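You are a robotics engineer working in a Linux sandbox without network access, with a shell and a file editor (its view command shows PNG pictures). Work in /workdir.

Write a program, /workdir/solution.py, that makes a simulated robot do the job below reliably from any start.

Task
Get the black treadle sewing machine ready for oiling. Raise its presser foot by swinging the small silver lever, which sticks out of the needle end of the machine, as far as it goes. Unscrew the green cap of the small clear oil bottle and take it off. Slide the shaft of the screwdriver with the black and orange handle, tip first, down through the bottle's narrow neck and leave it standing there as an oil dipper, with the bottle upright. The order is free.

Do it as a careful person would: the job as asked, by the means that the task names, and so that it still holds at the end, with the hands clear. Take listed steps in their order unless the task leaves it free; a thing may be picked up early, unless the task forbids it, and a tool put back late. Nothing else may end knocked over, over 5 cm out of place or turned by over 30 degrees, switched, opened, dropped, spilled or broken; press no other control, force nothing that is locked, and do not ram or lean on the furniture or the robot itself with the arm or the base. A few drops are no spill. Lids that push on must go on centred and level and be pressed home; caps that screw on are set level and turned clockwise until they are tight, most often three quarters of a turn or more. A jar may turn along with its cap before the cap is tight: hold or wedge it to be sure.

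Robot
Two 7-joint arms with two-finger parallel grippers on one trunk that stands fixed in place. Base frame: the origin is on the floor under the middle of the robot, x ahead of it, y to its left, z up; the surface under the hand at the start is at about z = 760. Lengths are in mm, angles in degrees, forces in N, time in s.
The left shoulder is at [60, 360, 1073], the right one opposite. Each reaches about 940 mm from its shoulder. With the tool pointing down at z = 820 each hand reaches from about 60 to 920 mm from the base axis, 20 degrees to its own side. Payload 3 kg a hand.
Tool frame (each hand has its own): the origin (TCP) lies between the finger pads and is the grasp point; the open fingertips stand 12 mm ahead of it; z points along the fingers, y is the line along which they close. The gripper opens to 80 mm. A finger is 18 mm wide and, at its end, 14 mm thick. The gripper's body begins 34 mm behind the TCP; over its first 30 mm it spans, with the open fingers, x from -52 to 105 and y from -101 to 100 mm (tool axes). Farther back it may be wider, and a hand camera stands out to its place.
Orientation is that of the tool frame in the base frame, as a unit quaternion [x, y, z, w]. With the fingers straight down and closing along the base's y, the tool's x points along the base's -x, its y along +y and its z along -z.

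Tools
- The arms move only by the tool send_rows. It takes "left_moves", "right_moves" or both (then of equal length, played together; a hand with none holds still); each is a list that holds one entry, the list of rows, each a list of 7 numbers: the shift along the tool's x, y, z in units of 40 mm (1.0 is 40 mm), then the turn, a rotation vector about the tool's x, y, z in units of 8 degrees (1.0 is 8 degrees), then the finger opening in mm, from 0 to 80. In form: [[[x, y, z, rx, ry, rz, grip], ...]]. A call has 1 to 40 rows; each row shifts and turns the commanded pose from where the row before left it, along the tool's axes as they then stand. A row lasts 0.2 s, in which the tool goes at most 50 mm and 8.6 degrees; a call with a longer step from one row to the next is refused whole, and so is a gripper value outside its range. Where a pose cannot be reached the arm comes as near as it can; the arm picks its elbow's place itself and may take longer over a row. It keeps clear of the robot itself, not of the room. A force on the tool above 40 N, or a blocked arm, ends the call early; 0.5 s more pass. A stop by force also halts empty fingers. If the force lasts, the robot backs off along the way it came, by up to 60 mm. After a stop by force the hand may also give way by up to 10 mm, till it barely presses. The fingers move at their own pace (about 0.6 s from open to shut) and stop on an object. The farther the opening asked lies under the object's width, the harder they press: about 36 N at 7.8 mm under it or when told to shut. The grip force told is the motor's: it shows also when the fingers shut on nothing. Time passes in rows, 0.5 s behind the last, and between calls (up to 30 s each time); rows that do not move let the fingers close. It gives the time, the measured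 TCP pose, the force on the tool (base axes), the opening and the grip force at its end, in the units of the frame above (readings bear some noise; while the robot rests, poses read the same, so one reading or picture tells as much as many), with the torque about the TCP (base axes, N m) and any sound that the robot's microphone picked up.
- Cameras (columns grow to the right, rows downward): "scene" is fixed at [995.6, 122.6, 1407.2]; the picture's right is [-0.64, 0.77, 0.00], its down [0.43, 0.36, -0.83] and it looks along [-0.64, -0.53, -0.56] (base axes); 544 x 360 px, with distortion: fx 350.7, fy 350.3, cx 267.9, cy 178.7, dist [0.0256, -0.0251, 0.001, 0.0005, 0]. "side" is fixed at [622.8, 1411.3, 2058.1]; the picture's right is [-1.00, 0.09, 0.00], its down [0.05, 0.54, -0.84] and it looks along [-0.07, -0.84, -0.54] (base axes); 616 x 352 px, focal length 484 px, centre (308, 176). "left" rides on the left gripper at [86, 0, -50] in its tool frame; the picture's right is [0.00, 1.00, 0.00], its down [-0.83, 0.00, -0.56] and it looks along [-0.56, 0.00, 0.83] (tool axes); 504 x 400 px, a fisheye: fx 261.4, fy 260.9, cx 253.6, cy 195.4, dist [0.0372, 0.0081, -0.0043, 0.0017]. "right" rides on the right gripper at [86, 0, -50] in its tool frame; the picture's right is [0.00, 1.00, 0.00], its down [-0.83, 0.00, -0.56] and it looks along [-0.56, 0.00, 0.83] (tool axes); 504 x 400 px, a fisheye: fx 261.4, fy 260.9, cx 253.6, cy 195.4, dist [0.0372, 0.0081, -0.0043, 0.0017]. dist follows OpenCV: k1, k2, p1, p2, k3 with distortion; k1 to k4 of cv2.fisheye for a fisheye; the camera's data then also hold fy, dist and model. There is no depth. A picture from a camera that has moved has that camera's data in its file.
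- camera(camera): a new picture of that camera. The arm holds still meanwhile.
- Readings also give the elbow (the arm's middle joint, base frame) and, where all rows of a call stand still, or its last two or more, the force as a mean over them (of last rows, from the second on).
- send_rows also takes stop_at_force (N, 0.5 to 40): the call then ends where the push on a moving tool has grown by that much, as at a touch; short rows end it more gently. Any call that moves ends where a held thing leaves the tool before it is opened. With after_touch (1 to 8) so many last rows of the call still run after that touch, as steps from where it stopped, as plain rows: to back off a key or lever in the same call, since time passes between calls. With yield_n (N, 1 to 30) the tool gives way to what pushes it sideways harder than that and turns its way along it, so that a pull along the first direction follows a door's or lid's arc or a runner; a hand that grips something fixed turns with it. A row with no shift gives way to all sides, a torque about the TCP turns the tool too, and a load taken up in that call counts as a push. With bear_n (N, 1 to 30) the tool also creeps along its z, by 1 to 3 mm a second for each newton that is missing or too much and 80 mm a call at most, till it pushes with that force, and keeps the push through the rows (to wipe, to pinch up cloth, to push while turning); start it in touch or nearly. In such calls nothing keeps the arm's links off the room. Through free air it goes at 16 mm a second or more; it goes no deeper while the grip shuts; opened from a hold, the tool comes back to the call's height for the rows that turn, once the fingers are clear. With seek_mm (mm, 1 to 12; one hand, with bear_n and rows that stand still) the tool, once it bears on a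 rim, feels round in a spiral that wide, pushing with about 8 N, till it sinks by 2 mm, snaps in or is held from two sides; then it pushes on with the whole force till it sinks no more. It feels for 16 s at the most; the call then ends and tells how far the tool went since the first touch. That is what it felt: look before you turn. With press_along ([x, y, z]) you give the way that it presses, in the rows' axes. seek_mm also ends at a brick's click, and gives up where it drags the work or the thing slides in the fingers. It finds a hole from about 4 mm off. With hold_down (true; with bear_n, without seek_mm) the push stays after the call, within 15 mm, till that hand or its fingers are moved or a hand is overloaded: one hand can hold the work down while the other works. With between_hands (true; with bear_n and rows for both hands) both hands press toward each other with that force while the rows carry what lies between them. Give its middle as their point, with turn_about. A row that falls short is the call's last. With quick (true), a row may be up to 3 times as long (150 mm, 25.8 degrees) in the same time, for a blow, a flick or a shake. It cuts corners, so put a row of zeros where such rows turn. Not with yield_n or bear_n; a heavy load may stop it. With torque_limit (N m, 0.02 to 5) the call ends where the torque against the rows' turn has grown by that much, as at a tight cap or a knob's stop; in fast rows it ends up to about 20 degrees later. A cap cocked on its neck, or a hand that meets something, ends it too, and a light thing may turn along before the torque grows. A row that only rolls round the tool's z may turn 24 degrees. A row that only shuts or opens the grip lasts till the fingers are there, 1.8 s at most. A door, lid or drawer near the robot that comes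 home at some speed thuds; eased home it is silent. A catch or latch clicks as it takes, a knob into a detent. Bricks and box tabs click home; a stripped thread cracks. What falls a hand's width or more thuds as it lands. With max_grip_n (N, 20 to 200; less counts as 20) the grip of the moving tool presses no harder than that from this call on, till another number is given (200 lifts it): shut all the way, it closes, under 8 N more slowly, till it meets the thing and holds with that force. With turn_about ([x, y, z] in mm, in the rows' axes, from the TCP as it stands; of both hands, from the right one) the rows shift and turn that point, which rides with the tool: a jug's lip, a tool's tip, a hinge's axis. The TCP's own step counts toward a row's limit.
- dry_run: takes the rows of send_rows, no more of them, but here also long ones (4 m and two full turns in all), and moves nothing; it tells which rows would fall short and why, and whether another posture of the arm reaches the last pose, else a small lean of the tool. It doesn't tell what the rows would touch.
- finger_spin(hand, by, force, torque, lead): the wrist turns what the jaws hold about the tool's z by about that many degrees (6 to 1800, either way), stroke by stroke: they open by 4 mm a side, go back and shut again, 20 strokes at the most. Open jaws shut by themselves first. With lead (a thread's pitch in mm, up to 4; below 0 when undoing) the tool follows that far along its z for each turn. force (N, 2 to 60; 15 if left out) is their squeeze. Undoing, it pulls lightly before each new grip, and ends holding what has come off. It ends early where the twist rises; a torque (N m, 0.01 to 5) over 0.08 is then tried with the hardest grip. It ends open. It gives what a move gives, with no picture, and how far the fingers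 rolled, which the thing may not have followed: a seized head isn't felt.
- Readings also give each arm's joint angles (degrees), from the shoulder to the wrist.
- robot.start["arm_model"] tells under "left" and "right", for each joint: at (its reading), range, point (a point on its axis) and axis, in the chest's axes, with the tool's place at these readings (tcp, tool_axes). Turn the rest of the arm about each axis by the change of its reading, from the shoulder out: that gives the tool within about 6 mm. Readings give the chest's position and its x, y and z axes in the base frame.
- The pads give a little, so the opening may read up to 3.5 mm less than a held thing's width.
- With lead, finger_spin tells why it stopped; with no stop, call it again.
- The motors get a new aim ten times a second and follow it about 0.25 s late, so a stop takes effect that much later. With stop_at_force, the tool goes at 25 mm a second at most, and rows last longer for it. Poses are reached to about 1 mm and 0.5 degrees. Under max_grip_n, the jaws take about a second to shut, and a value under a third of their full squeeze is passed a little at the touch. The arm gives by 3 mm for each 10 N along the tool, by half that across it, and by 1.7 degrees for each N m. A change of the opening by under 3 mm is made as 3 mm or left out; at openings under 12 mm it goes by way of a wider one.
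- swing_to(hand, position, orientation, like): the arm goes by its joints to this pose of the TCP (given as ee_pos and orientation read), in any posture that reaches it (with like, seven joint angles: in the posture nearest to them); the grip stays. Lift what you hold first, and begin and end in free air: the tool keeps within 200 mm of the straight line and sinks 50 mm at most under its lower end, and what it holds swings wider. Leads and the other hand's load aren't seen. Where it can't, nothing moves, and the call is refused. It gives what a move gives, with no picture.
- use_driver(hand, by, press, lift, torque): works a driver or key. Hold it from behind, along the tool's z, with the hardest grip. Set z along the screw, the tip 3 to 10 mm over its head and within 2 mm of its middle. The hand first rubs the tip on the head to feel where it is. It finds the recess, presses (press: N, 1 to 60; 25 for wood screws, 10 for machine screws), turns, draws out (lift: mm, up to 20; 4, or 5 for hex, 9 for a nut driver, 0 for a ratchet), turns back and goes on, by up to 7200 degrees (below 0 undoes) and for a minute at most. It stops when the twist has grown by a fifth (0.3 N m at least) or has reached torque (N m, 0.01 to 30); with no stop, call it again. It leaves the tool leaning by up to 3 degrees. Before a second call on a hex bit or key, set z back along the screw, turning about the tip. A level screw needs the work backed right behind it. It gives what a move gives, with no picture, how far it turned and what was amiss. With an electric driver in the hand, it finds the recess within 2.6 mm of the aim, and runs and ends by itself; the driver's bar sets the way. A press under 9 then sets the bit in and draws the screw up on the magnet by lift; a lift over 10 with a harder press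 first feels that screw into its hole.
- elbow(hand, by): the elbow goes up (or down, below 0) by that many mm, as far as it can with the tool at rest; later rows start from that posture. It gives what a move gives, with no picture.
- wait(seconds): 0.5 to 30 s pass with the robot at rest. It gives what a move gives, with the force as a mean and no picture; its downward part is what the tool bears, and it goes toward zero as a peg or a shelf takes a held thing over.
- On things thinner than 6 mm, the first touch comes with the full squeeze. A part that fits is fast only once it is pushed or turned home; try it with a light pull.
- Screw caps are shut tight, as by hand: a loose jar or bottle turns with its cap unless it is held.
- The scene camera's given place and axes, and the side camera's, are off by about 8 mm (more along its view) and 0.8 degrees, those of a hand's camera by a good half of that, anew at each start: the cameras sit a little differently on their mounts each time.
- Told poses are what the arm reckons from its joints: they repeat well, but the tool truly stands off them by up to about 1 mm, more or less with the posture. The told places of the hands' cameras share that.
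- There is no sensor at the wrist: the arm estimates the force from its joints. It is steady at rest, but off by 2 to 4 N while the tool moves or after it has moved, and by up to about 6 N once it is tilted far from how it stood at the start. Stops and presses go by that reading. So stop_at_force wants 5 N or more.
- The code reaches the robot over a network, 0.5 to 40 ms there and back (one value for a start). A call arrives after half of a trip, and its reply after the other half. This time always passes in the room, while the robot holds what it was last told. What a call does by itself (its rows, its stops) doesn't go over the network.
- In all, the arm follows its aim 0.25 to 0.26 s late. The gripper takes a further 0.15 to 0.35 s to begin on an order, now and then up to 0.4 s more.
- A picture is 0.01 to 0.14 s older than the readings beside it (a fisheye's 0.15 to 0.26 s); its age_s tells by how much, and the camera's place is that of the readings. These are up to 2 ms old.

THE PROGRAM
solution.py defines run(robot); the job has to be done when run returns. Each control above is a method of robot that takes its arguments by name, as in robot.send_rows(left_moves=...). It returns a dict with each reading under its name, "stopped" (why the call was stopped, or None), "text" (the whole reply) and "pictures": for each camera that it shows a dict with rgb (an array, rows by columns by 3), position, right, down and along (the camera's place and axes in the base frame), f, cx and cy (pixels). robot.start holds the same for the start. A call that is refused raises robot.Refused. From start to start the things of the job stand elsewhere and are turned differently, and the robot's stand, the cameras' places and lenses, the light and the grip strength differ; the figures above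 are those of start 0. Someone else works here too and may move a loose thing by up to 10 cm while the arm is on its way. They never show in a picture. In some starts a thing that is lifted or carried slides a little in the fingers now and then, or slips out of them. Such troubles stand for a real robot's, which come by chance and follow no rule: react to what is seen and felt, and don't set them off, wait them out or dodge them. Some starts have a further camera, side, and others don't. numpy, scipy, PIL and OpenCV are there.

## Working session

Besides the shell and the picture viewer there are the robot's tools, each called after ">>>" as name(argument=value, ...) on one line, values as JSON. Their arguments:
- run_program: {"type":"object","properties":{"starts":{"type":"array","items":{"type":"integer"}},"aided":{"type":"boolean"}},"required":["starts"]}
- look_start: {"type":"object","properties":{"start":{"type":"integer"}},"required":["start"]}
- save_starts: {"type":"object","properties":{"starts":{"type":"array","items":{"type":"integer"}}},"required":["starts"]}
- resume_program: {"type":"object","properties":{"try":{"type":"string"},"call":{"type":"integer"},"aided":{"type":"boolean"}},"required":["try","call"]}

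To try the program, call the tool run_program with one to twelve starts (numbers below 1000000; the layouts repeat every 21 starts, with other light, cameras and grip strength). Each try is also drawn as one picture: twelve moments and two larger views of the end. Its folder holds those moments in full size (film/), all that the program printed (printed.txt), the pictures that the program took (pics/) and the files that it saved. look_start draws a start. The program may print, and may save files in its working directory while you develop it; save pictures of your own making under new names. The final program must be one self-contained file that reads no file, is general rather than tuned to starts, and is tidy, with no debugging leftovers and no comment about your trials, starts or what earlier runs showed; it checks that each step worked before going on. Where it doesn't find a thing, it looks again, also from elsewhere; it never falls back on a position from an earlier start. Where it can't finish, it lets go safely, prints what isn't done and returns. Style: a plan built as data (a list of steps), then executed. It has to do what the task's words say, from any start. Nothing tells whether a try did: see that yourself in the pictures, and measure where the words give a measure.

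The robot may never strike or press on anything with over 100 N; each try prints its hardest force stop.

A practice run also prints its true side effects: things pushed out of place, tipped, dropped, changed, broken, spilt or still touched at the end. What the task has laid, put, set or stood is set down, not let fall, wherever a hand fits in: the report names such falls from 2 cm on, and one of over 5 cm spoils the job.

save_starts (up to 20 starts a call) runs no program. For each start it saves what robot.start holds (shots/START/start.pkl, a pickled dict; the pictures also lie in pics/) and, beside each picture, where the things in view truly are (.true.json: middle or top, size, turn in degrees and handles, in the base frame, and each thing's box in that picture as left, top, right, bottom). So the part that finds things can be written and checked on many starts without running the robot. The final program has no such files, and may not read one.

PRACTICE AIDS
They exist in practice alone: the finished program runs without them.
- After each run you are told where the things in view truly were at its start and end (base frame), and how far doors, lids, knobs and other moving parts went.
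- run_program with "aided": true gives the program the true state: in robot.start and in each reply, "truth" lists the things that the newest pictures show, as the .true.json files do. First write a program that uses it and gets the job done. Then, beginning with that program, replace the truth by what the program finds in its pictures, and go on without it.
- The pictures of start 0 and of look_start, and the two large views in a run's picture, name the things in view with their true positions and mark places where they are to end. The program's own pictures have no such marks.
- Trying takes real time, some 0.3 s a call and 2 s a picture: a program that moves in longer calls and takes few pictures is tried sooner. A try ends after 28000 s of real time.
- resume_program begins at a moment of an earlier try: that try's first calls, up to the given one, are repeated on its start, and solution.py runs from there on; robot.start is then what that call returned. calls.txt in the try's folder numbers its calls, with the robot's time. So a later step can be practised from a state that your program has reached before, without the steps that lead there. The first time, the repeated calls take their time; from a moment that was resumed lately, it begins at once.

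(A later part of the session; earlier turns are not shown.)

```bash
cd /workdir && cat src/40_camera.py src/50_find.py; cat dev/hook.py dev/lib.py
```

```text
# ---------------------------------------------------------------------------------------------
# The hand cameras
# ---------------------------------------------------------------------------------------------

# Part of a pattern: points where a layer of the picture is high, and their neighbours where it is
# low. If it is unsigned, only a difference counts. A pattern is a list of such parts.
Part = namedtuple("Part", "layer high low unsigned", defaults=[False])


class Picture:
    """A fisheye picture, taken with the tool at a pose and the lens at a pose on the tool."""

    def __init__(self, data, pose, lens):
        self.focal = np.array([data["f"], data.get("fy", data["f"])])
        self.middle = np.array([data["cx"], data["cy"]])
        self.bend = [*data["dist"][::-1], 1.0]
        self.pose = pose
        self.eye = pose[0] + pose[1] @ lens[0]
        self.axes = pose[1] @ lens[1] @ turn(UP, 90)
        red, green, blue = cv2.split(cv2.GaussianBlur(np.float32(data["rgb"]), (0, 0), 0.6))
        # Each layer is scaled so that a step of 1 is a clear difference.
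        self.layers = {"light": np.log((red + green + blue) / 3 + 8) * 2,
                       "green": (green - np.maximum(red, blue)) / (green + 25) * 5,
                       "gold": (np.minimum(red, green) - blue) / (red + 40) * 8,
                       "orange": np.minimum(red - green, 2 * (green - blue)) / (red + 25) * 4}

    def pixels(self, points):
        x, y, z = np.moveaxis((points - self.eye) @ self.axes, -1, 0)
        radius = np.hypot(x, y) + 1e-9
        angle = np.minimum(np.arctan2(radius, z), 1.5)
        scale = angle * np.polyval(self.bend, angle ** 2) / radius
        return self.middle + self.focal * np.stack([x * scale, y * scale], -1)

    def sample(self, layer, points):
        """A layer's values at a two-dimensional array of points; NaN outside the picture."""
        pixels = self.pixels(points).astype(np.float32)
        return cv2.remap(self.layers[layer], pixels, None, cv2.INTER_LINEAR, borderValue=np.nan)

    def match(self, pattern, origins, frames):
        """From -1 to 1, how clearly the picture shows a pattern in each of the given places."""
        marks = []
        for layer, *sides, unsigned in pattern:
            high, low = (self.sample(layer, carried(side, origins, frames)) for side in sides)
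            steps = np.nan_to_num(np.tanh(high - low))
            marks.append((np.abs(steps) if unsigned else steps).mean(1))
        return np.mean(marks, axis=0)

    def match_round(self, pattern, origins, directions):
        """The same for a round thing; the pattern's z is its axis and its x faces the camera."""
        across = unit(np.cross(directions, self.eye - origins))
        directions = np.broadcast_to(directions, across.shape)
        return self.match(pattern, origins,
                          np.stack([np.cross(across, directions), across, directions], -1))


def lattice(steps, counts):
    return np.array(list(product(*(range(-n, n + 1) for n in counts)))) * steps


def rated(score, candidates):
    return np.concatenate([score(candidates[k:k + 2000]) for k in range(0, len(candidates), 2000)])


def search(score, centre, steps, counts, levels=5):
    """The parameters that score best, on a lattice round the centre and then on ever finer ones."""
    best = np.array(centre, float)
    for level in range(levels):
        grid = best + lattice(np.divide(steps, 2 ** level), np.minimum(counts, 1) if level else counts)
        scores = rated(score, grid)
        best = grid[scores.argmax()]
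    return best, scores.max()


def edges(layer, lines, spacing, reach):
    """Part of a pattern: lines, each given as its two ends and the way to its high side."""
    high, low = [], []
    for first, last, way in np.array(lines, float):
        points = np.linspace(first, last, int(norm(last - first) / spacing) + 1)
        high.append(points + unit(way) * reach)
        low.append(points - unit(way) * reach)
    return Part(layer, np.concatenate(high), np.concatenate(low))


# The edges of a finger's dark pad and of its white link, with y counted from the gripping face.
PAD_EDGES = [((9, 9.3, -3), (9, 9.3, 10), Y), ((9, 1, 11.2), (9, 8, 11.2), UP),
             ((-9, 1, -3.3), (-9, 8, -3.3), -UP), ((6, 9.3, -3.8), (-7, 9.3, -3.4), -UP)]
LINK_EDGES = [((9, 10, 11.2), (9, 13, 11.2), UP), ((9, 14.2, -3), (9, 14.2, 10), Y),
              ((9, 16.3, -5.1), (9, 26, -19.4), (0, 3, 2)), ((9, 26.6, -21), (9, 26.6, -28), Y)]


def find_lens(pictures, opening):
    """How the lens truly sits on the tool, from the edges of the fingers, or None."""
    parts = [edges("light", PAD_EDGES[:1], 1.5, 0.45), edges("light", PAD_EDGES[1:], 1.5, 0.45),
             edges("light", LINK_EDGES, 1.5, 0.45)._replace(unsigned=True)]
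    pattern = [Part(layer, *((side + Y * opening / 2) * [1, finger, 1] for side in sides), unsigned)
               for layer, *sides, unsigned in parts for finger in (1, -1)]

    def lenses(errors):
        """Errors: three shifts along the lens's axes, and its roll."""
        return LENS[0] + errors[:, :3] @ LENS[1].T, LENS[1] @ about_z(np.radians(errors[:, 3]))

    def score(errors):
        places, frames = lenses(errors)
        marks = []
        for picture in pictures:
            seen = picture.pose[1] @ LENS[1] @ frames.transpose(0, 2, 1)
            marks.append(picture.match(pattern, picture.eye - np.einsum("nij,nj->ni", seen, places), seen))
        return np.mean(marks, axis=0)

    error = search(score, np.zeros(4), (0.7, 0.7, 1.6, 0), (14, 14, 14, 0), 1)[0]
    error, mark = search(score, error, (0.4, 0.4, 0.8, 0.25), (3, 3, 4, 4))
    return tuple(part[0] for part in lenses(error[None])) if mark > 0.3 else None


# ---------------------------------------------------------------------------------------------
# The things of the job, and how they are found
# ---------------------------------------------------------------------------------------------

# The machine's frame: its origin on the floor under the bed, its yaw.
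Machine = namedtuple("Machine", "origin yaw")
# The screwdriver: where the shaft leaves the handle, and the direction of the tip.
Driver = namedtuple("Driver", "collar direction")

BED_LEVEL = 764.5
BED_FRONT, BED_BACK, BED_WHEEL_END, BED_NEEDLE_END = -92.0, 82.0, -193.0, 181.0
BED_ROWS = (-78.7, 69.7)                    # two rows of gold diamonds run along the bed
BED_DIAMONDS = np.linspace(-177.5, 164.5, 30)

BOTTLE_RADIUS, MOUTH_RADIUS, OIL_LEVEL, NECK_LEVEL = 25.0, 10.0, 815.0, 910.0
CAP_RADIUS, CAP_HEIGHT, CAP_ON_NECK = 17.0, 13.5, 901.0

SHAFT, SHAFT_RADIUS = 102.0, 2.8
DRIVER_LEVEL, DRIVER_SLOPE = 771.0, 0.07    # of its axis at the collar, when it lies on the table
# Along the screwdriver from the collar: where the handle is orange and black, and its radius.
HANDLE_ORANGE = ((-98, -95, -92, -21, -14, -7), (13.7, 14.9, 15.4, 11.2, 12.1, 11.8))
HANDLE_BLACK = ((-80, -68, -56, -44, -32), (15.4, 15.4, 15.3, 14.2, 12.0))
HANDLE_SEAMS = ((-104, 0.0, 1), (-89, 15.4, -1), (-26, 11.0, 1), (0, 5.0, -1))


def in_base(machine, points):
    return machine.origin + np.asarray(points, float) @ turn(UP, machine.yaw).T


def table_lattice(machine, step, level):
    x, y = (np.arange(low - 30, high, step) for low, high in TABLE_TOP)
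    return in_base(machine, list(product(x, y, [level])))


def bed_outline(reach):
    front, back, wheel, needle, z = BED_FRONT, BED_BACK, BED_WHEEL_END, BED_NEEDLE_END, BED_LEVEL
    return [edges("light", [((front, wheel + 20, z), (front, -50, z), -X),
                            ((front, 50, z), (front, needle - 20, z), -X)], 22, reach),
            edges("light", [((front + 20, needle, z), (back - 30, needle, z), Y),
                            ((front + 20, wheel, z), (back - 90, wheel, z), -Y)], 14, reach)]


def bed_pattern():
    diamonds = np.array(list(product(BED_ROWS, BED_DIAMONDS[14:], [BED_LEVEL]))
                        + list(product(BED_ROWS[:1], BED_DIAMONDS[:12], [BED_LEVEL])))
    twice = np.tile(diamonds, (2, 1))
    sides = np.repeat([[1.0], [-1.0]], len(diamonds), axis=0)
    return [Part("gold", twice, twice + sides * X * 7), Part("light", twice, twice + sides * Y * 5.9),
            *bed_outline(4)]


def machine_score(pictures, pattern):
    def score(places):
        origins, frames = places * [1, 1, 0], about_z(np.radians(places[:, 2]))
        return sum(picture.match(pattern, origins, frames) for picture in pictures)
    return score


def find_machine(pictures, guess=None):
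    """The machine, by its black bed with the gold diamonds, or None. A guess asks for a near view."""
    if guess is None:
        places = lattice((20, 20, 8), (25, 45, 10)) + [750, 0, 0]
        marks = rated(machine_score(pictures, bed_outline(16)), places)
        seeds = []
        for place in places[np.argsort(-marks)[:300]]:
            if all(np.abs(place - seed).max() > 30 for seed in seeds):
                seeds.append(place)
        for reach in (9, 5):
            outline = machine_score(pictures, bed_outline(reach))
            seeds = [search(outline, seed, np.multiply((0.8, 0.8, 0.3), reach), (3, 3, 3), 2)[0]
                     for seed in seeds[:6]]
    else:
        seeds = [[*guess.origin[:2], guess.yaw]]
    pattern = bed_pattern()
    score = machine_score(pictures, pattern)
    place = max((search(score, seed, (3, 2.5, 0.8), (6, 8, 4)) for seed in seeds),
                key=lambda fit: fit[1])[0]
    rows_seen = max(machine_score([picture], pattern[:1])(place[None])[0] for picture in pictures)
    clear = rows_seen > (0.12 if guess is None else 0.25)
    return Machine(at_height(place, 0), place[2]) if clear else None


def drum_outline(radius, height, reach):
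    """Points inside and outside the outline of an upright cylinder that is seen from above."""
    outward = heading(np.arange(5, 360, 10.0))
    upward = -np.sign(outward[:, :1]) * UP
    return [outward * (radius + way) + upward * (height / 2 + way) + UP * height / 2
            for way in (-reach, reach)]


def find_upright(pictures, pattern, places, least):
    """The best of the places for the foot of a round upright thing, made exact, or None."""
    def score(reach, pictures=pictures):
        return lambda feet: sum(picture.match_round(pattern(reach), feet, UP) for picture in pictures)

    if not len(places):
        return None
    foot = places[rated(score(5), places).argmax()]
    foot = search(score(1.5), foot, (1.5, 1.5, 0), (5, 5, 0))[0]
    return foot if max(score(3, [picture])(foot[None])[0] for picture in pictures) > least else None


def find_cap(pictures, machine, level=CAP_ON_NECK):
    """The middle of the green cap's lower rim, if it is at that level, or None."""
    places = table_lattice(machine, 7, level)
    green = np.any([picture.sample("green", places[None] + UP * 8)[0] > 0.6 for picture in pictures], 0)
    return find_upright(pictures, lambda reach: [Part("green", *drum_outline(CAP_RADIUS, CAP_HEIGHT, reach))],
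                        places[green], 0.5)


def find_oil(pictures, places):
    """The foot of the open bottle, by its dark oil, at or near one of the places, or None."""
    def pattern(reach):
        return [Part("light", *drum_outline(BOTTLE_RADIUS - 1.5, OIL_LEVEL - TABLE, reach)[::-1])]
    return find_upright(pictures, pattern, places, 0.3)


def find_neck(picture, foot):
    """The mouth of the bottle near where it should be, seen from above as a dark disc; or None."""
    def score(reach):
        ring = heading(np.arange(0, 360, 10.0))
        pattern = [Part("light", ring * (MOUTH_RADIUS + reach), ring * (MOUTH_RADIUS - reach))]
        return lambda places: picture.match(pattern, places, np.tile(np.eye(3), (len(places), 1, 1)))

    place, mark = search(score(2), at_height(foot, NECK_LEVEL), (1.5, 1.5, 0), (12, 12, 0), 2)
    return search(score(0.6), place, (0.5, 0.5, 0), (4, 4, 0), 3)[0] if mark > 0.6 else None


def driver_pattern(reach):
    """The orange outline, the seams of the colours, the black outline, the shaft and its tip."""
    def flanks(stations, radii, *ways):
        return [np.array([[0, side * max(radius + way, 0), z] for z, radius in zip(stations, radii)
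                          for side in (-1, 1)]) for way in ways]

    def seams(way):
        return np.array([heading(angle) * radius + UP * (z + toward * way)
                         for z, radius, toward in HANDLE_SEAMS for angle in (-40.0, 0.0, 40.0)])

    shaft = np.linspace(8, 80, 10), [SHAFT_RADIUS] * 10
    beside, within = flanks((90, 93, 96), [SHAFT_RADIUS] * 3, reach, -reach)
    return [Part("orange", *flanks(*HANDLE_ORANGE, -reach, reach)),
            Part("orange", seams(reach), seams(-reach)),
            Part("light", *flanks(*HANDLE_BLACK, reach, -reach)),
            Part("light", *flanks(*shaft, reach, -reach), unsigned=True),
            Part("light", np.vstack([beside, UP * (SHAFT + reach)]),
                 np.vstack([within, UP * (SHAFT - reach - 1)]))]


def driver_score(pictures, reach, drivers):
    pattern = driver_pattern(reach)
    return lambda places: sum(picture.match_round(pattern, *drivers(places)) for picture in pictures)


def driver_if_seen(pictures, driver):
    pattern = driver_pattern(3)[:2]
    marks = [picture.match_round(pattern, driver.collar[None], driver.direction) for picture in pictures]
    return driver if np.max(marks) > 0.35 else None


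def find_lying_driver(pictures, machine):
    """The screwdriver lying on the table, by the two orange parts of its handle, or None."""
    def drivers(places):
        directions = unit(heading(places[:, 2]) - UP * DRIVER_SLOPE)
        return Driver(places * [1, 1, 0] + UP * DRIVER_LEVEL + directions * 13, directions)

    spots = table_lattice(machine, 7, DRIVER_LEVEL)
    spots = spots[np.any([picture.sample("orange", spots[None])[0] > 1 for picture in pictures], 0)]
    if not len(spots):
        return None
    places = np.array([[*spot[:2], yaw] for spot in spots for yaw in range(0, 360, 6)])
    place = places[rated(driver_score(pictures, 6, drivers), places).argmax()]
    reversed_place = place - heading(place[2]) * 81 + UP * 180
    place = max((search(driver_score(pictures, 2, drivers), seed, (1.8, 1.8, 1.2), (5, 5, 7))
                 for seed in (place, reversed_place)), key=lambda fit: fit[1])[0]
    return driver_if_seen(pictures, Driver(*(part[0] for part in drivers(place[None]))))


def find_raised_driver(pictures, guess):
    """The screwdriver near where it is expected, from pictures out of several directions."""
    frame = axes(guess.direction, np.eye(3)[np.abs(guess.direction).argmin()])

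    def drivers(shifts):
        """Shifts: of the handle's middle in three directions, and of the tip from there in two."""
        middles = guess.collar + (shifts[:, :3] - UP * 50) @ frame.T
        directions = unit(np.column_stack([shifts[:, 3:], np.full(len(shifts), 150)]) @ frame.T)
        return Driver(middles + directions * 50, directions)

    def score(reach):
        seen = driver_score(pictures, reach, drivers)
        return lambda shifts: seen(shifts) - 0.002 * norm(shifts)

    shift = search(score(5), np.zeros(5), (5, 5, 6, 12, 12), (2, 2, 4, 3, 3), 2)[0]
    shift = search(score(2.5), shift, (2, 2, 2, 4, 4), (2, 2, 2, 2, 2), 2)[0]
    shift = search(score(1.3), shift, (0.8, 0.8, 1, 1.6, 1.6), (2, 2, 1, 2, 2), 3)[0]
    return driver_if_seen(pictures, Driver(*(part[0] for part in drivers(shift[None]))))


def find_dipper(pictures, foot):
    """The screwdriver, if it stands in the bottle with its handle on the neck; else None."""
    mouth = at_height(foot, NECK_LEVEL)
    seen = find_raised_driver(pictures, Driver(mouth, -UP))
    return seen if seen and norm(seen.collar - mouth) < 16 and seen.direction[2] < -0.9 else None




# ======== development hook ========
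import pickle, time
np.set_printoptions(precision=1, suppress=True, linewidth=200)
USE_TRUTH = __TRUTH__
_print = print
_LOG = open('log.txt', 'w')
def log(*a):
    _print(*a, file=_LOG, flush=True)
def print(*a):
    log('!!', *a); _print(*a)
TRUTH, SHOTS, FINDS = {}, [], []
SHORT = {'hair oil bottle': 'B', 'hair oil cap': 'C', 'cross screwdriver': 'D', 'treadle machine foot lever': 'L'}
def _truth(reply):
    for t in reply.get('truth') or []:
        k = SHORT.get(t['name'], t['name'])
        if k == 'thread cop' or 'centre' not in t: continue
        old = TRUTH.get(k); TRUTH[k] = t
        if (old is None and len(k) == 1) or (old is not None and (norm(np.subtract(old['centre'], t['centre'])) > 1.5 or old.get('tilt') != t.get('tilt'))):
            log('      truth', k, t['centre'], 'yaw', t.get('yaw'), 'tilt', t.get('tilt'), t.get('now', ''), t.get('handles', '') if k == 'D' else '')
_call = Arm.call
N = [0]; T0 = time.time(); HELD = {}
def call(self, control, **a):
    try:
        return _call(self, control, **a)
    finally:
        r = self.readings; N[0] += 1
        g = {k: v for k, v in a.items() if k in ('stop_at_force', 'by')}
        rows = a.get(self.name + '_moves')
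        if self.holds == 'screwdriver': HELD['z'] = self.pose[1][:, 2]
        if control != 'wait':
            log(N[0], f"{r['clock']:.1f}", f"R{time.time() - T0:.0f}", self.name[0], control[:5], len(rows[0]) if rows else '', g.get('stop_at_force', ''), self.pose[0], 'w', self.width, 'F', np.array(r[self.name + '_wrist_force']),
                'dq %.0f' % np.abs(self.posture - a['like']).max() if 'like' in a else '', (r.get('stopped') or '')[:90] if control != 'camera' else '', ' '.join(l for l in r.get('text', '').split('\n') if 'heard' in l.lower()))
        _truth(r); r.pop('truth', None); r.pop('stopped', None)
Arm.call = call
_init = Picture.__init__
def init(self, data, pose, lens):
    _init(self, data, pose, lens); self.saved = dict(data=dict(data), pose=pose, lens=lens, truth=dict(TRUTH), call=N[0])
Picture.__init__ = init
def true_driver():
    D = TRUTH['D']; c = np.array(D['centre'], float); h = np.array(D['handles'][0], float)
    if c[2] < 800: return Driver(at_height(c, DRIVER_LEVEL), unit(at_height(unit(c - h), 0) - UP * DRIVER_SLOPE))
    c = c + HELD.get('z', 0) * 3.9
    return Driver(c, unit(c - h))
def true_machine():
    L = TRUTH['L']; a = L['axis']; yaw = float(np.round(np.degrees(np.arctan2(a[0], -a[1]))))
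    return Machine(at_height(np.array(L['pivot']) - turn(UP, yaw) @ [25, 153, 874], 0), yaw)
def wrap_finder(name, true, err):
    f = globals()[name]
    def g(pictures, *a, **k):
        t0 = time.time(); r = f(pictures, *a, **k)
        try: t = true()
        except KeyError: t = None
        FINDS.append(dict(name=name, pictures=[p.saved for p in (pictures if isinstance(pictures, list) else [pictures])], args=[tuple(x) if isinstance(x, tuple) else x for x in a], found=tuple(r) if isinstance(r, tuple) else r, truth=dict(TRUTH)))
        log('   >', name, len(FINDS) - 1, None if r is None else ('err', *err(r, t)) if t is not None else r)
        return t if USE_TRUTH and t is not None else r
    globals()[name] = g
wrap_finder('find_machine', true_machine, lambda r, t: (((in_base(r, [25, 153, 0]) - in_base(t, [25, 153, 0])) @ turn(UP, t.yaw))[:2], round(float(r.yaw - t.yaw), 1)))
wrap_finder('find_cap', lambda: np.array(TRUTH['C']['centre']) - UP * 7, lambda r, t: (r - t,))
wrap_finder('find_oil', lambda: at_height(TRUTH['B']['centre'], TABLE), lambda r, t: (r - t,))
wrap_finder('find_neck', lambda: at_height(TRUTH['B']['centre'], NECK_LEVEL), lambda r, t: (r - t,))
for _n in ('find_lying_driver', 'find_raised_driver'):
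    wrap_finder(_n, true_driver, lambda r, t: (r.collar - t.collar, 'tip', r.collar + r.direction * 102 - t.collar - t.direction * 102))
_travel = Job.travel
def travel(job, choices, purpose):
    log('   travel', purpose, len(choices), 'best', int(max([c.merit for c in choices], default=0)))
    return _travel(job, choices, purpose)
Job.travel = travel
def _named(step):
    def action(job):
        log('==', step.name); step.action(job)
    return step._replace(action=action)
PLAN = [_named(step) for step in PLAN]
_run = run
def run(robot):
    _truth(robot.start)
    try: _run(robot)
    finally: pickle.dump(FINDS, open('finds.pkl', 'wb'))
import sys,glob,time,os,pickle,json
sys.path.insert(0,'/workdir/dev')
from layouts import *
from mont import mont
for f in sorted(glob.glob('/workdir/src/*.py')): exec(compile(open(f).read(),f,'exec'))
np.set_printoptions(precision=1,suppress=True,linewidth=170)
def pose_in(st,h): return np.array(st[h+'_ee_pos']),Rotation.from_quat(st[h+'_orientation']).as_matrix()
def show(im): return np.clip(im,0,255).astype(np.uint8)[...,::-1].copy()
def start_pics(s):
    L=pickle.load(open('/workdir/dev/lens.pkl','rb'));st=start_of(s)
    return [Picture(st['pictures'][h],pose_in(st,h),L[s,h]) for h in ('left','right')]
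def wrap(a): return (a+180)%360-180
def old_pic(f,lens=None):
    c=json.load(open(f[:-4]+'.json'));c['rgb']=cv2.imread(f)[...,::-1].copy()
    A=np.column_stack([c['right'],c['down'],c['along']]);R=A@(LENS[1]@turn(UP,90)).T;R=Rotation.from_matrix(R).as_matrix();pose=(np.array(c['position'])-R@LENS[0],R)
    if lens is None: lens=find_lens([Picture(c,pose,LENS)],80.2)
    P=Picture(c,pose,lens);P.rgb=c['rgb'];P.lens=lens;return P
def flat(P,m,o,ex,ey,nx,ny,S=3,step=20):
    g=np.stack(np.meshgrid(np.arange(0,nx,1/S),np.arange(0,ny,1/S)),-1);pts=np.array(o,float)+g[...,:1]*np.array(ex)+g[...,1:]*np.array(ey)
    im=show(cv2.remap(P.rgb,P.pixels(in_base(m,pts)).astype(np.float32),None,cv2.INTER_CUBIC)*1.25)
    for ax,(e,n) in enumerate(((ex,nx),(ey,ny))):
        k=np.abs(e).argmax()
        for t in range(n):
            v=o[k]+t*e[k]
            if v%step==0:
                a,b=((t*S,0),(t*S,ny*S)) if ax==0 else ((0,t*S),(nx*S,t*S));ov=im.copy();cv2.line(ov,a,b,(0,255,0));im=cv2.addWeighted(im,.7,ov,.3,0);cv2.putText(im,str(int(v)),(a[0]+1,a[1]+10),0,.35,(0,255,255))
    return im

def lerr(l): return np.append(l[0]-LENS[0],twist(LENS[1],l[1])[2]) if l else None
class _U(pickle.Unpickler):
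    def find_class(s,m,n):
        return globals()[n] if n in ('Driver','Machine') else super().find_class(m,n)
def finds(run): return _U(open(f'/workdir/runs/{run}/finds.pkl','rb')).load()
def pic_of(s):
    P=Picture(s['data'],s['pose'],s['lens']);P.rgb=s['data']['rgb'];P.truth=s['truth'];P.call=s['call'];return P
def strip(P,d,S=4,draw=True):
    """picture resampled in the plane of the axis that faces the camera"""
    across=unit(np.cross(d.direction,P.eye-d.collar))
    g=np.stack(np.meshgrid(np.arange(-115,115,1/S),np.arange(-26,26,1/S)),-1);pts=d.collar+g[...,:1]*d.direction+g[...,1:]*across
    im=show(cv2.remap(P.rgb,P.pixels(pts).astype(np.float32),None,cv2.INTER_CUBIC)*1.2)
    if draw:
        for a in range(-110,111,10): cv2.line(im,((a+115)*S,0),((a+115)*S,10 if a%50 else 22),(0,255,0))
        for b in range(-20,21,5): cv2.line(im,(0,(b+26)*S),(10 if b else 25,(b+26)*S),(0,255,0))
        for z,r in list(zip(*HANDLE_ORANGE))+list(zip(*HANDLE_BLACK))+[(z,SHAFT_RADIUS) for z in (10,50,90,SHAFT)]:
            for sg in (-1,1): cv2.circle(im,(int((z+115)*S),int((26+sg*r)*S)),1,(255,255,0),-1)
    return im
```

```bash
cd /workdir && cat src/10_head.py src/30_plan.py; ls -la --time-style=full-iso runs/016_start9 | head -20; for s in 0 1 3 4 5 6 7 9 13 16; do echo $s $(wc -l < runs/016_start$s/log.txt) $(tail -1 runs/016_start$s/log.txt | cut -c1-100); done
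```

```text
"""Gets the treadle sewing machine ready for oiling.

The job is a list of steps (PLAN, at the end of the file), each with an action and a test that
tells whether it is done. Things are found in the pictures of the hand cameras, and every motion
is tried on a model of the arms and the work place before it is sent.

Lengths are in mm, angles in degrees, forces in N. A pose is a pair (position, rotation matrix).
"""
from collections import namedtuple
from contextlib import suppress
from copy import copy
from itertools import product

import cv2
import numpy as np
from scipy.spatial.transform import Rotation


class Setback(Exception):
    """A step did not go as planned and has to be tried again."""


# ---------------------------------------------------------------------------------------------
# Geometry
# ---------------------------------------------------------------------------------------------

X, Y, UP = np.eye(3)
TABLE = 760.0


def norm(v):
    return np.linalg.norm(v, axis=-1)


def unit(v):
    v = np.asarray(v, float)
    return v / (norm(v)[..., None] + 1e-12)


def turn(axis, angle):
    return Rotation.from_rotvec(unit(axis) * angle, degrees=True).as_matrix()


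def heading(angle):
    a = np.radians(angle)
    return np.stack([np.cos(a), np.sin(a), np.zeros_like(a)], -1)


def bearing(v):
    return float(np.degrees(np.arctan2(v[1], v[0])))


def at_height(point, z):
    return np.array([point[0], point[1], z], float)


def axes(z, x):
    """The rotation whose z axis is z and whose x axis lies nearest to x."""
    z = unit(z)
    x = unit(x - z * (x @ z))
    return np.column_stack([x, np.cross(z, x), z])


def aim(azimuth, pitch, roll=0.0):
    """Fingers along the azimuth and down by the pitch; at roll 0 the camera is on top."""
    return turn(UP, azimuth) @ turn(Y, pitch) @ axes(X, UP) @ turn(UP, roll)


def twist(first, second):
    """The rotation vector that leads from the first rotation to the second, in the first's axes."""
    return Rotation.from_matrix(np.swapaxes(first, -1, -2) @ second).as_rotvec(degrees=True)


def subdivide(ways, mm, degrees):
    """Positions and rotations in short steps along ways that have equally many poses."""
    p = np.array([[pose[0] for pose in way] for way in ways], float)
    r = np.array([[pose[1] for pose in way] for way in ways], float)
    points, rotations = [p[:, 0]], [r[:, 0]]
    for k in range(p.shape[1] - 1):
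        shift, roll = p[:, k + 1] - p[:, k], twist(r[:, k], r[:, k + 1])
        count = int(np.ceil(max(norm(shift).max() / mm, norm(roll).max() / degrees, 1e-6)))
        for share in np.arange(1, count + 1) / count:
            points.append(p[:, k] + shift * share)
            rotations.append(r[:, k] @ Rotation.from_rotvec(roll * share, degrees=True).as_matrix())
    return np.stack(points, 1), np.stack(rotations, 1)


# ---------------------------------------------------------------------------------------------
# Free space and motion planning
# ---------------------------------------------------------------------------------------------

# An upright prism with rounded edges: a rectangle (centre, half sides, yaw) grown by a radius.
Solid = namedtuple("Solid", "name centre half radius low high yaw")
# A way that an arm can go: which of the offered ways, its postures from end to end, its merit.
Option = namedtuple("Option", "index postures merit")


def block(name, x, y, z, radius=0.0):
    half = np.array([np.ptp(x), np.ptp(y)]) / 2 - radius
    return Solid(name, np.array([np.mean(x), np.mean(y), 0]), half, radius, z[0], z[1], 0.0)


def column(name, centre, radius, low, high):
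    return Solid(name, at_height(centre, 0), np.zeros(2), radius, low, high, 0.0)


# The room that the arms keep out of, in the machine's frame: the origin is under the middle of
# its bed, x points to its back and y to its needle end.
TABLE_TOP = ((-275, 210), (-365, 620))
KEEP_OUT = [
    block("table", *TABLE_TOP, (0, TABLE)),
    block("bed", (-92, 84), (-194, 182), (TABLE, 766)),
    block("bobbin", (-88, -42), (-33, 13), (TABLE, 780)),
    block("head", (-26, 37), (92, 149), (853, 977), 10),
    block("needle", (-14, 24), (105, 135), (TABLE, 1008)),
    block("tension", (-50, -10), (103, 135), (877, 909), 12),
    block("take-up", (-42, -20), (88, 114), (935, 962), 8),
    block("lever", (-50, 30), (149, 168), (825, 895)),
    block("arm", (-25, 45), (-180, 95), (895, 1005)),
    block("pillar", (-52, 55), (-180, -75), (TABLE, 970)),
    block("wheel", (-70, 90), (-235, -175), (TABLE, 1000)),
    column("jar", (-197, -165), 70, TABLE, 1018),
    column("rags", (98, 235), 68, TABLE, 842),
    block("bundle", (-135, 140), (445, 600), (TABLE, 845), 45),
    block("boxes", (92, 260), (-365, 140), (TABLE, 900)),
    block("patterns", (140, 260), (140, 620), (TABLE, 870)),
    block("wall", (125, 600), (-1500, 1500), (980, 2500)),
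    block("laundry", (-1500, 600), (1120, 1500), (0, 2500)),
    block("laundry", (-1500, -950), (500, 1500), (1340, 2500)),
    block("laundry", (-1500, 600), (-1500, 1500), (1640, 2500)),
]
ROBOT_STAND = [block("stand", (-290, 170), (-570, 570), (0, 745)),
               column("stand", (-160, 0), 45, 745, 1750)]
ARM_PAD = 12.0      # extra gap that the links keep, since their posture is less sure than the tool's
NEAR_GAP = 4.0      # least gap of a planned working motion
FREE_GAP = 22.0     # least gap on the way between two of them
LEEWAY = 13.0       # least distance of the joints from their limits


def solid_gaps(solids, centres, radii):
    """Gaps of shape (postures, balls, solids)."""
    table = np.array([[*s.centre[:2], *s.half, s.radius, (s.low + s.high) / 2, (s.high - s.low) / 2,
                       *heading(s.yaw)[:2]] for s in solids], np.float32)
    cx, cy, hx, hy, radius, cz, hz, cos, sin = table.T
    centres = centres.astype(np.float32)
    dx, dy = centres[..., :1] - cx, centres[..., 1:2] - cy
    u, v = np.abs(dx * cos + dy * sin) - hx, np.abs(dy * cos - dx * sin) - hy
    flat = np.sqrt(np.maximum(u, 0) ** 2 + np.maximum(v, 0) ** 2) - radius
    tall = np.abs(centres[..., 2:] - cz) - hz
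    outside = np.sqrt(np.maximum(flat, 0) ** 2 + np.maximum(tall, 0) ** 2)
    return outside + np.minimum(np.maximum(flat, tall), 0) - radii.astype(np.float32)[:, None]


class Space:
    """What one arm has to keep clear of. Fingers and load may meet the solids named in touch."""

    def __init__(self, arm, solids, other, opening, load=NO_LOAD, touch=()):
        self.arm, self.solids = arm, solids
        self.other_centres, self.other_radii = other
        self.hand = np.vstack([HAND_BALLS, finger_balls(opening), load])
        self.free_pairs = np.outer(np.arange(len(self.hand)) >= len(HAND_BALLS),
                                   [s.name in touch for s in solids])
        self.trunk = [column("trunk", arm.shoulder, 85, 745, 1000),
                      column("trunk", arm.shoulder, 135, 1000, 1140)]

    def hand_gap(self, p, r):
        centres, radii = carried(self.hand, p, r), self.hand[:, 3]
        gaps = np.where(self.free_pairs, np.inf, solid_gaps(self.solids, centres, radii))
        return np.minimum(gaps.min((1, 2)), self.other_gap(centres, radii))

    def other_gap(self, centres, radii):
        return ball_gap(centres, radii, self.other_centres[None], self.other_radii)

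    def link_gap(self, q):
        centres, p, r = self.arm.balls(q)
        radii = ARM_BALLS[:, 4] + ARM_PAD
        hand, hand_radii = carried(self.hand, p, r), self.hand[:, 3]
        return np.min([
            solid_gaps(self.solids, centres, radii).min((1, 2)),
            self.other_gap(centres, radii),
            solid_gaps(self.trunk, centres[:, 8:], radii[8:]).min((1, 2)),
            solid_gaps(self.trunk, hand, hand_radii).min((1, 2)),
            ball_gap(hand, hand_radii, centres[:, :11], radii[:11]) + 20], axis=0)

    def gap(self, q):
        return np.minimum(self.link_gap(q), self.hand_gap(*self.arm.tool(q)))

    def options(self, ways, near=None, costs=None, start=None, gap=NEAR_GAP, leeway=LEEWAY):
        """The ways that the arm can follow, with the postures to do so, the best first.

        Postures close to `near` are preferred; with `start`, only that first posture is tried.
        """
        p, r = subdivide(ways, 25, 12)
        hand = np.min([self.hand_gap(p[:, t], r[:, t]) for t in range(p.shape[1])], axis=0)
        seeds = [(i, start[None] if start is not None else self.arm.postures(p[i, 0], r[i, 0]))
                 for i in np.flatnonzero(hand >= gap)]
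        index = np.array([i for i, q in seeds for _ in q], int)
        if not len(index):
            return []
        trail = np.concatenate([q for _, q in seeds])[:, None]
        least, slack = np.full((2, len(index)), np.inf)
        for t in range(p.shape[1]):
            q = self.arm.follow(trail[:, -1], p[index, t], r[index, t])
            slack = np.minimum(slack, self.arm.leeway(q))
            keep = ((slack >= leeway) & (np.abs(q - trail[:, -1]).max(1) < 22)
                    & (norm(self.arm.tool(q)[0] - p[index, t]) < 1))
            if keep.any():
                least[keep] = np.minimum(least[keep], self.link_gap(q[keep]))
            keep &= least >= gap
            if not keep.any():
                return []
            trail = np.concatenate([trail, q[:, None]], 1)[keep]
            index, least, slack = index[keep], least[keep], slack[keep]
        merit = (np.interp(hand[index], (0, 10, 30), (0, 25, 35)) + np.minimum(least, 50) / 2
                 + np.interp(slack, (10, 22, 35), (0, 18, 24)))
        if near is not None:
            merit -= norm(trail[:, 0] - near) / 12
        if costs is not None:
            merit -= np.asarray(costs)[index]
        return [Option(index[k], trail[k, 1:], merit[k]) for k in np.argsort(-merit)]

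    def route(self, start, goal, rng):
        """Postures that lead from start to goal by straight joint motions, or None."""
        ends = np.array([start, goal])
        end_gaps = self.gap(ends)

        def free(a, b):
            q = np.linspace(a, b, int(np.abs(b - a).max() / 2.5) + 2)
            from_ends = np.abs(q[:, None] - ends).max(2)
            return bool((self.gap(q) >= np.minimum((end_gaps - 3 + from_ends).min(1), FREE_GAP)).all())

        if free(start, goal):
            return [start, goal]
        low = np.maximum(ends.min(0) - 70, self.arm.limits[:, 0] + 8)
        high = np.minimum(ends.max(0) + 70, self.arm.limits[:, 1] - 8)
        trees = [[[start]], [[goal]]]
        for k in range(1500):
            grown, other = trees[k % 2], trees[1 - k % 2]
            target = rng.uniform(low, high)
            branch = min(grown, key=lambda path: norm(path[-1] - target))
            q = branch[-1] + unit(target - branch[-1]) * min(45, norm(target - branch[-1]))
            if not free(branch[-1], q):
                continue
            grown.append(branch + [q])
            meeting = min(other, key=lambda path: norm(path[-1] - q))
            if free(q, meeting[-1]):
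                path = grown[-1] + meeting[::-1]
                return self.shortened(path[::-1] if k % 2 else path, free, rng)
        return None

    @staticmethod
    def shortened(path, free, rng):
        for _ in range(40):
            if len(path) > 2:
                i, j = np.sort(rng.choice(len(path) - 1, 2, replace=False))
                a, b = (path[k] + (path[k + 1] - path[k]) * rng.random() for k in (i, j))
                if free(a, b):
                    path = path[:i + 1] + [a, b] + path[j + 1:]
        kept, i = [path[0]], 0
        while i < len(path) - 1:
            i = next(j for j in range(len(path) - 1, i, -1) if j == i + 1 or free(path[i], path[j]))
            kept.append(path[i])
        return kept
total 21144
drwxr-xr-x  4 agent agent     4096 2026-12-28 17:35:36.815467062 +0000 .
drwxr-xr-x 26 agent agent     4096 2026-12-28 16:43:29.203335145 +0000 ..
-rw-r--r--  1 agent agent     3681 1970-01-01 00:00:00.000000000 +0000 calls.txt
drwxr-xr-x  2 agent agent     4096 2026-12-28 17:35:36.763467060 +0000 film
-rw-r--r--  1 agent agent  1439966 1970-01-01 00:00:00.000000000 +0000 film.png
-rw-r--r--  1 agent agent 20070476 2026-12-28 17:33:18.887461245 +0000 finds.pkl
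-rw-r--r--  1 agent agent    18262 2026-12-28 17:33:18.875461244 +0000 log.txt
drwxr-xr-x  2 agent agent     4096 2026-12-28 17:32:44.460032423 +0000 pics
-rw-r--r--  1 agent agent      997 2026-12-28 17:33:18.875461244 +0000 printed.txt
-rw-r--r--  1 agent agent    83978 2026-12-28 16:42:08.825073399 +0000 solution.py
0 155 !! The machine is ready for oiling.
1 150 !! The machine is ready for oiling.
3 179 !! Not done: pick up the screwdriver; stand the screwdriver in the bottle
4 238 !! The machine is ready for oiling.
5 197 !! The machine is ready for oiling.
6 279 !! The machine is ready for oiling.
7 144 !! The machine is ready for oiling.
9 283 !! Not done: raise the presser foot; pick up the screwdriver; stand the screwdriver in the bottle
13 540 !! Not done: pick up the screwdriver; stand the screwdriver in the bottle
16 269 !! Not done: pick up the screwdriver; stand the screwdriver in the bottle
```

```bash
cd /workdir && cut -c1-190 runs/016_start9/log.txt | grep -v ' swing ' | head -200
```

```text
      truth L [894.0, 260.0, 885.0] yaw None tilt None 0.0 
      truth B [764.0, 96.0, 835.0] yaw 32.0 tilt 0  
      truth D [793.0, 301.0, 775.0] yaw 170.0 tilt 0  [[848.0, 291.0, 775.0]]
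      truth C [764.0, 96.0, 908.0] yaw 32.0 tilt 0  
== find the sewing machine
2 1.1 R9 l camer   [ 496.6  395.3 1139.2] w 79.9 F [-0.3 -0.2 -0.1]   
4 2.6 R20 r camer   [ 624.5  -91.5 1224.4] w 79.9 F [ 0.  -0.1 -0.1]   
   > find_machine 0 ('err', array([-0.6, -1.4]), -0.2)
   > find_cap 1 ('err', array([ 3.4, -1.2, -0. ]))
   > find_lying_driver 2 None
== find the screwdriver
   travel a good view 499 best 79
8 10.9 R75 r camer   [619.9 182.6 964.5] w 79.9 F [2.  1.3 1.5]   
   > find_lying_driver 3 None
   travel a good view 319 best 59
14 21.4 R138 l camer   [803.4 175.8 950.1] w 79.9 F [-0.9  1.2 -1.1]   
   > find_lying_driver 4 None
   travel a good view 543 best 76
19 27.6 R176 l camer   [692.3 226.7 949.5] w 79.9 F [-0.3 -1.2 -4. ]   
   > find_lying_driver 5 ('err', array([-1.7,  2.3, -0.9]), 'tip', array([-1.4,  4.1, -0.9]))
== raise the presser foot
   travel a good view 47 best 76
24 32.9 R221 l camer   [837.4 301.  905.6] w 79.9 F [ 0.3  1.6 -2.3]   
   > find_machine 6 ('err', array([-3.1, 13.1]), 0.3)
   travel the lever 399 best 63
29 47.5 R355 l send_ 3  [847.1 226.1 941. ] w 79.9 F [-1.2  2.5 -1.4]   
30 50.8 R389 l send_ 14  [844.1 223.8 880.6] w 79.9 F [-1.5  3.  -1.5]   
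      truth L [895.0, 262.0, 855.0] yaw None tilt None 38.3 
      truth treadle machine presser foot [940.0, 255.0, 789.0] yaw None tilt None 8.8 
31 54.3 R422 l send_ 15 12 [845.4 229.8 859.8] w 79.9 F [-0.7  3.1  0.3]   heard: click
      truth L [899.0, 265.0, 847.0] yaw None tilt None 50.0 
      truth treadle machine presser foot [940.0, 255.0, 787.0] yaw None tilt None 11.5 
32 57.0 R449 l send_ 11  [825.3 246.6 957.6] w 79.9 F [-0.8  1.9 -1.5]   
!! raise the presser foot: the lever's stop was not felt where it should be
== raise the presser foot
   travel a good view 45 best 76
37 64.4 R523 l camer   [825.7 308.4 906.3] w 79.9 F [-1.4  0.8 -0.9]   
   > find_machine 7 ('err', array([-3.3, 11.9]), 0.3)
   travel the lever 396 best 64
42 79.1 R664 l send_ 3  [857.1 231.1 950.9] w 79.9 F [-2.3  1.  -1.7]   
43 82.6 R699 l send_ 15  [850.1 224.6 885. ] w 79.9 F [-1.   1.7 -1.6]   
44 85.9 R729 l send_ 14 12 [852.2 227.8 865.9] w 79.9 F [-0.6  0.8  0.3]   
45 88.7 R754 l send_ 11  [829.1 249.2 963.9] w 79.9 F [ 0.1  2.3 -2. ]   
!! raise the presser foot: the lever's stop was not felt where it should be
== raise the presser foot
   travel a good view 30 best 75
49 93.1 R796 l camer   [825.7 307.7 905.8] w 79.9 F [ 1.3  0.7 -4.1]   
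   > find_machine 8 ('err', array([-2.7, 11.4]), 0.2)
   travel the lever 395 best 66
52 104.8 R905 l send_ 3  [852.8 233.6 951.4] w 79.9 F [-1.4  3.1 -2.1]   
53 108.1 R935 l send_ 14  [846.7 229.3 886.7] w 79.9 F [-1.8  2.7 -0.2]   
54 111.4 R968 l send_ 14 12 [848.2 233.8 865.9] w 79.9 F [-1.5  1.  -1.8]   
55 114.1 R994 l send_ 11  [829.5 256.5 962.7] w 79.9 F [-1.   3.3 -0.1]   
!! raise the presser foot: the lever's stop was not felt where it should be
== raise the presser foot
   travel a good view 36 best 77
59 118.4 R1037 l camer   [826.4 308.3 906. ] w 79.9 F [-1.5  1.2  0.2]   
   > find_machine 9 ('err', array([-2.5, 11.7]), 0.0)
   travel the lever 397 best 66
62 129.7 R1145 l send_ 3  [852.2 234.2 951.4] w 79.9 F [-0.4  3.3  0. ]   
63 133.0 R1177 l send_ 14  [846.3 230.3 886.3] w 79.9 F [-1.9  0.1 -2.5]   
64 136.3 R1206 l send_ 14 12 [847.2 233.7 865.8] w 79.9 F [-1.1  0.2 -0.3]   
65 139.0 R1231 l send_ 11  [829.6 257.3 963. ] w 79.9 F [-1.6  1.8 -2.6]   
!! raise the presser foot: the lever's stop was not felt where it should be
== hold the bottle
   travel the bottle 20 best 83
73 154.4 R1376 r camer   [666.2  67.5 878.7] w 79.9 F [-2.1  0.   5.5]   
   > find_cap 10 ('err', array([ 3.2,  2.2, -0. ]))
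74 156.6 R1394 r send_ 4  [707.3  83.1 829.4] w 79.9 F [-1.5 -0.1  4.4]   
75 159.7 R1423 r send_ 13 9 [766.2  98.7 818.8] w 79.9 F [-1.7  0.8  5.8]   
76 161.6 R1443 r send_ 2  [766.3  98.6 818.8] w 50.8 F [-1.2  0.3  5.3]   
== unscrew the cap
   travel the cap 2 best 58
79 166.6 R1507 l send_ 2  [767.1  98.  990.3] w 50.2 F [-0.9  0.8 -0.5]   
81 167.6 R1522 l camer   [767.1  98.  990.3] w 50.2 F [-0.9  0.8 -0.5]   
   > find_cap 11 ('err', array([-1. , -0.4, -0. ]))
82 168.9 R1538 l send_ 4  [762.1  96.7 932.7] w 50.2 F [ 1.7 -1.4 -1.9]   
83 170.7 R1557 l send_ 6 9 [762.5  96.7 910.8] w 50.2 F [2.7 0.6 0.3]   
84 172.6 R1585 l send_ 4  [762.4  96.3 911.1] w 32.0 F [ 0.4  0.1 -0.6]   
85 174.3 R1608 l send_ 4  [762.1  96.1 910.7] w 50.2 F [ 1.9 -0.6 -2.4]   
86 176.2 R1635 l send_ 4  [761.9  96.8 911. ] w 32.0 F [ 0.9 -0.1 -1.8]   
87 177.9 R1657 l send_ 4  [762.   96.8 910.5] w 50.2 F [ 1.8 -1.3 -1.2]   
88 179.8 R1684 l send_ 4  [762.3  96.3 911.2] w 32.0 F [ 2.  -1.2 -0.7]   
89 181.5 R1706 l send_ 4  [761.9  96.8 909.8] w 50.2 F [-1.3 -0.5 -2.8]   
90 183.6 R1735 l send_ 4  [762.4  96.4 910.8] w 32.0 F [ 1.8 -2.1 -2.2]   
91 185.3 R1755 l send_ 4  [762.2  96.4 911.2] w 50.2 F [-0.5  0.9 -1.7]   
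92 187.4 R1782 l send_ 4  [762.6  96.4 911.2] w 32.0 F [-2.5  0.4  1.5]   
93 188.9 R1800 l send_ 4  [761.9  95.8 910.4] w 50.2 F [ 0.4  0.  -1.9]   
94 190.8 R1824 l send_ 4  [762.3  96.5 910.9] w 32.0 F [ 1.1 -0.5 -2.1]   
95 192.7 R1850 l send_ 7 9 [762.   96.6 924.2] w 32.0 F [ 0.3  1.5 -0.8]   
      truth C [762.0, 97.0, 925.0] yaw 31.0 tilt 0  
96 193.6 R1861 l send_ 2  [762.3  96.6 950.6] w 32.0 F [-0.8  0.8 -3.9]   
      truth C [762.0, 97.0, 951.0] yaw 31.0 tilt 0  
== lay the cap down
   travel a place for the cap 84 best 83
97 198.1 R1918 l send_ 16  [584.6 289.3 849.2] w 32.0 F [-1.1  0.9  0.8]   
      truth C [585.0, 290.0, 849.0] yaw 30.0 tilt 0  
98 199.2 R1933 l send_ 3  [584.9 289.  781.3] w 32.0 F [ 1.9 -0.4 -0.9]   
      truth C [585.0, 290.0, 782.0] yaw 30.0 tilt 0  
99 201.8 R1964 l send_ 10 7 [584.7 289.  772.5] w 32.0 F [1.4 1.7 0.5]  stopped in row 10 (left hand): the force on the tool changed by as much as was asked; the  
      truth C [585.0, 290.0, 773.0] yaw 30.0 tilt 0  
100 203.1 R1980 l send_ 2  [584.7 289.  772.5] w 49.8 F [ 1.8  1.5 -0.6]   
      truth C [585.0, 289.0, 767.0] yaw 30.0 tilt 0  
101 204.8 R1998 l send_ 6  [583.7 289.6 849.9] w 49.8 F [-0.3  1.6 -2.8]   
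== let go of the bottle
103 208.1 R2041 r send_ 2  [766.3  98.3 818.6] w 79.9 F [-2.1  1.1  5.9]   
104 210.7 R2060 r send_ 10  [665.1  70.4 878.5] w 79.9 F [-1.3  1.2  4. ]   
== look into the neck
   travel a good view 505 best 71
108 216.2 R2106 r camer   [715.5 109.5 955.9] w 79.9 F [-0.9  1.  -0.3]   
   > find_neck 12 ('err', array([-0.6,  0.8,  0. ]))
== pick up the screwdriver
   travel the screwdriver 1 best 31
115 230.1 R2207 l send_ 2  [735.8 314.5 856.6] w 79.9 F [-2.3  0.8 -1.4]   
117 231.1 R2217 l camer   [735.8 314.5 856.6] w 79.9 F [-2.3  0.9 -1.4]   
   > find_lying_driver 13 ('err', array([ 0.4,  0.8, -0.9]), 'tip', array([ 0.6,  1.9, -0.9]))
118 232.6 R2229 l send_ 4  [784.7 304.  799.5] w 55.8 F [-1.6  1.9 -1.4]   
119 234.8 R2246 l send_ 7 9 [804.8 299.2 775.3] w 55.8 F [-0.9  1.2 -0.9]  stopped in row 7 (left hand): the force on the tool changed by as much as was asked; the c 
120 236.2 R2257 l send_ 2  [805.2 299.6 775.5] w 26.4 F [-1.4  1.4 -1.6]   
121 237.7 R2273 l send_ 5  [791.3 302.6 817.8] w 26.4 F [-1.   2.2 -3.3]   
      truth D [779.0, 305.0, 817.0] yaw 170.0 tilt 0  [[835.0, 295.0, 817.0]]
   travel a place for the screwdriver 1 best 65
      truth D [756.0, 338.0, 815.0] yaw 170.0 tilt 0  [[811.0, 328.0, 815.0]]
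123 239.9 R2296 l send_ 3  [768.2 335.2 785.7] w 26.4 F [ 0.7  2.4 -1.8]   
      truth D [756.0, 337.0, 785.0] yaw 169.0 tilt 0  [[812.0, 327.0, 785.0]]
124 242.2 R2316 l send_ 9 7 [768.  335.8 775.6] w 26.4 F [-2.3  1.6  2.8]   
      truth D [756.0, 338.0, 775.0] yaw 169.0 tilt 0  [[811.0, 328.0, 775.0]]
125 243.9 R2333 l send_ 2  [767.9 335.7 775.6] w 56.4 F [-1.2  1.4 -3. ]   
126 245.6 R2349 l send_ 6  [724.  345.  828.8] w 56.4 F [-0.8  0.6  0.2]   
   travel the screwdriver 6 best 68
129 251.1 R2399 l send_ 2  [774.2 334.5 882.7] w 79.9 F [ 0.4  0.1 -1.1]   
131 252.1 R2411 l camer   [774.2 334.5 882.7] w 79.9 F [ 0.3  0.  -1.1]   
   > find_lying_driver 14 None
   travel a good view 363 best 81
134 255.7 R2445 l camer   [715.8 349.1 960.7] w 79.9 F [ 0.   1.2 -3.4]   
   > find_lying_driver 15 ('err', array([ 1.3, -1.2, -0.9]), 'tip', array([ 1.7,  0.8, -0.9]))
!! pick up the screwdriver: the screwdriver is not where it was
== pick up the screwdriver
   travel the screwdriver 6 best 76
137 259.1 R2477 l camer   [775.4 332.9 882.8] w 79.9 F [ 1.2  0.1 -2.2]   
   > find_lying_driver 16 None
   travel a good view 364 best 81
140 262.6 R2511 l camer   [717.  347.4 960.3] w 79.9 F [-0.2  0.5 -3. ]   
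   > find_lying_driver 17 ('err', array([ 1.3, -1.6, -0.9]), 'tip', array([ 1.7,  0.6, -0.9]))
!! pick up the screwdriver: the screwdriver is not where it was
== pick up the screwdriver
   travel the screwdriver 6 best 76
143 266.1 R2545 l camer   [775.8 332.6 882.6] w 79.9 F [-0.8  0.2 -2.2]   
   > find_lying_driver 18 None
   travel a good view 364 best 81
146 269.6 R2577 l camer   [717.3 347.  960.1] w 79.9 F [-0.1  1.6 -0.9]   
   > find_lying_driver 19 ('err', array([ 1.1, -1.4, -0.9]), 'tip', array([ 1.4,  0.5, -0.9]))
!! pick up the screwdriver: the screwdriver is not where it was
== pick up the screwdriver
   travel the screwdriver 6 best 76
149 272.9 R2609 l camer   [775.6 332.7 882.7] w 79.9 F [-1.1  1.9 -0.9]   
   > find_lying_driver 20 None
   travel a good view 364 best 81
152 276.4 R2643 l camer   [717.  347.4 960.2] w 79.9 F [ 0.1  0.1 -0.2]   
   > find_lying_driver 21 ('err', array([ 0.7, -1. , -0.9]), 'tip', array([ 1.1,  0.7, -0.9]))
!! pick up the screwdriver: the screwdriver is not where it was
== pick up the screwdriver
   travel the screwdriver 6 best 76
155 279.9 R2676 l camer   [775.1 333.3 883. ] w 79.9 F [-0.7  0.5 -2.2]   
   > find_lying_driver 22 None
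   travel a good view 366 best 81
158 283.4 R2708 l camer   [717.  347.4 960.5] w 79.9 F [-1.5  0.  -1.9]   
   > find_lying_driver 23 ('err', array([ 1.8, -1.7, -0.9]), 'tip', array([ 2.2,  0.5, -0.9]))
!! pick up the screwdriver: the screwdriver is not where it was
== pick up the screwdriver
   travel the screwdriver 5 best 76
161 286.8 R2739 l camer   [776.4 332.5 882.4] w 79.9 F [-0.4  1.  -0.7]   
   > find_lying_driver 24 None
   travel a good view 363 best 81
164 290.3 R2770 l camer   [717.8 346.7 960.3] w 79.9 F [ 0.7 -0.7 -3.6]   
   > find_lying_driver 25 ('err', array([ 1.6, -1.6, -0.9]), 'tip', array([ 2. ,  0.5, -0.9]))
!! pick up the screwdriver: the screwdriver is not where it was
== pick up the screwdriver
   travel the screwdriver 6 best 76
167 293.8 R2802 l camer   [776.3 332.6 883. ] w 79.9 F [ 1.2  0.6 -0.8]   
   > find_lying_driver 26 None
   travel a good view 364 best 81
170 297.3 R2836 l camer   [717.6 347.  960.3] w 79.9 F [-0.4  0.2 -0.4]   
   > find_lying_driver 27 ('err', array([ 1.1, -1.6, -0.9]), 'tip', array([ 1.4,  0.3, -0.9]))
!! pick up the screwdriver: the screwdriver is not where it was
== pick up the screwdriver
   travel the screwdriver 6 best 76
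173 300.8 R2873 l camer   [775.5 332.5 882.7] w 79.9 F [-1.6  0.4 -1.2]   
   > find_lying_driver 28 None
   travel a good view 364 best 81
176 304.3 R2906 l camer   [717.3 347.  960.6] w 79.9 F [-0.4  0.3 -3.7]   
   > find_lying_driver 29 ('err', array([ 1.2, -1. , -0.9]), 'tip', array([ 1.5,  0.7, -0.9]))
!! pick up the screwdriver: the screwdriver is not where it was
== pick up the screwdriver
   travel the screwdriver 6 best 76
179 307.8 R2939 l camer   [775.6 333.1 883.1] w 79.9 F [-1.5  0.2 -1.2]   
   > find_lying_driver 30 None
   travel a good view 364 best 81
182 311.3 R2971 l camer   [717.1 347.5 960.4] w 79.9 F [ 1.5 -1.4 -3.8]   
   > find_lying_driver 31 ('err', array([ 1.1, -1.7, -0.9]), 'tip', array([ 1.5,  0.4, -0.9]))
```

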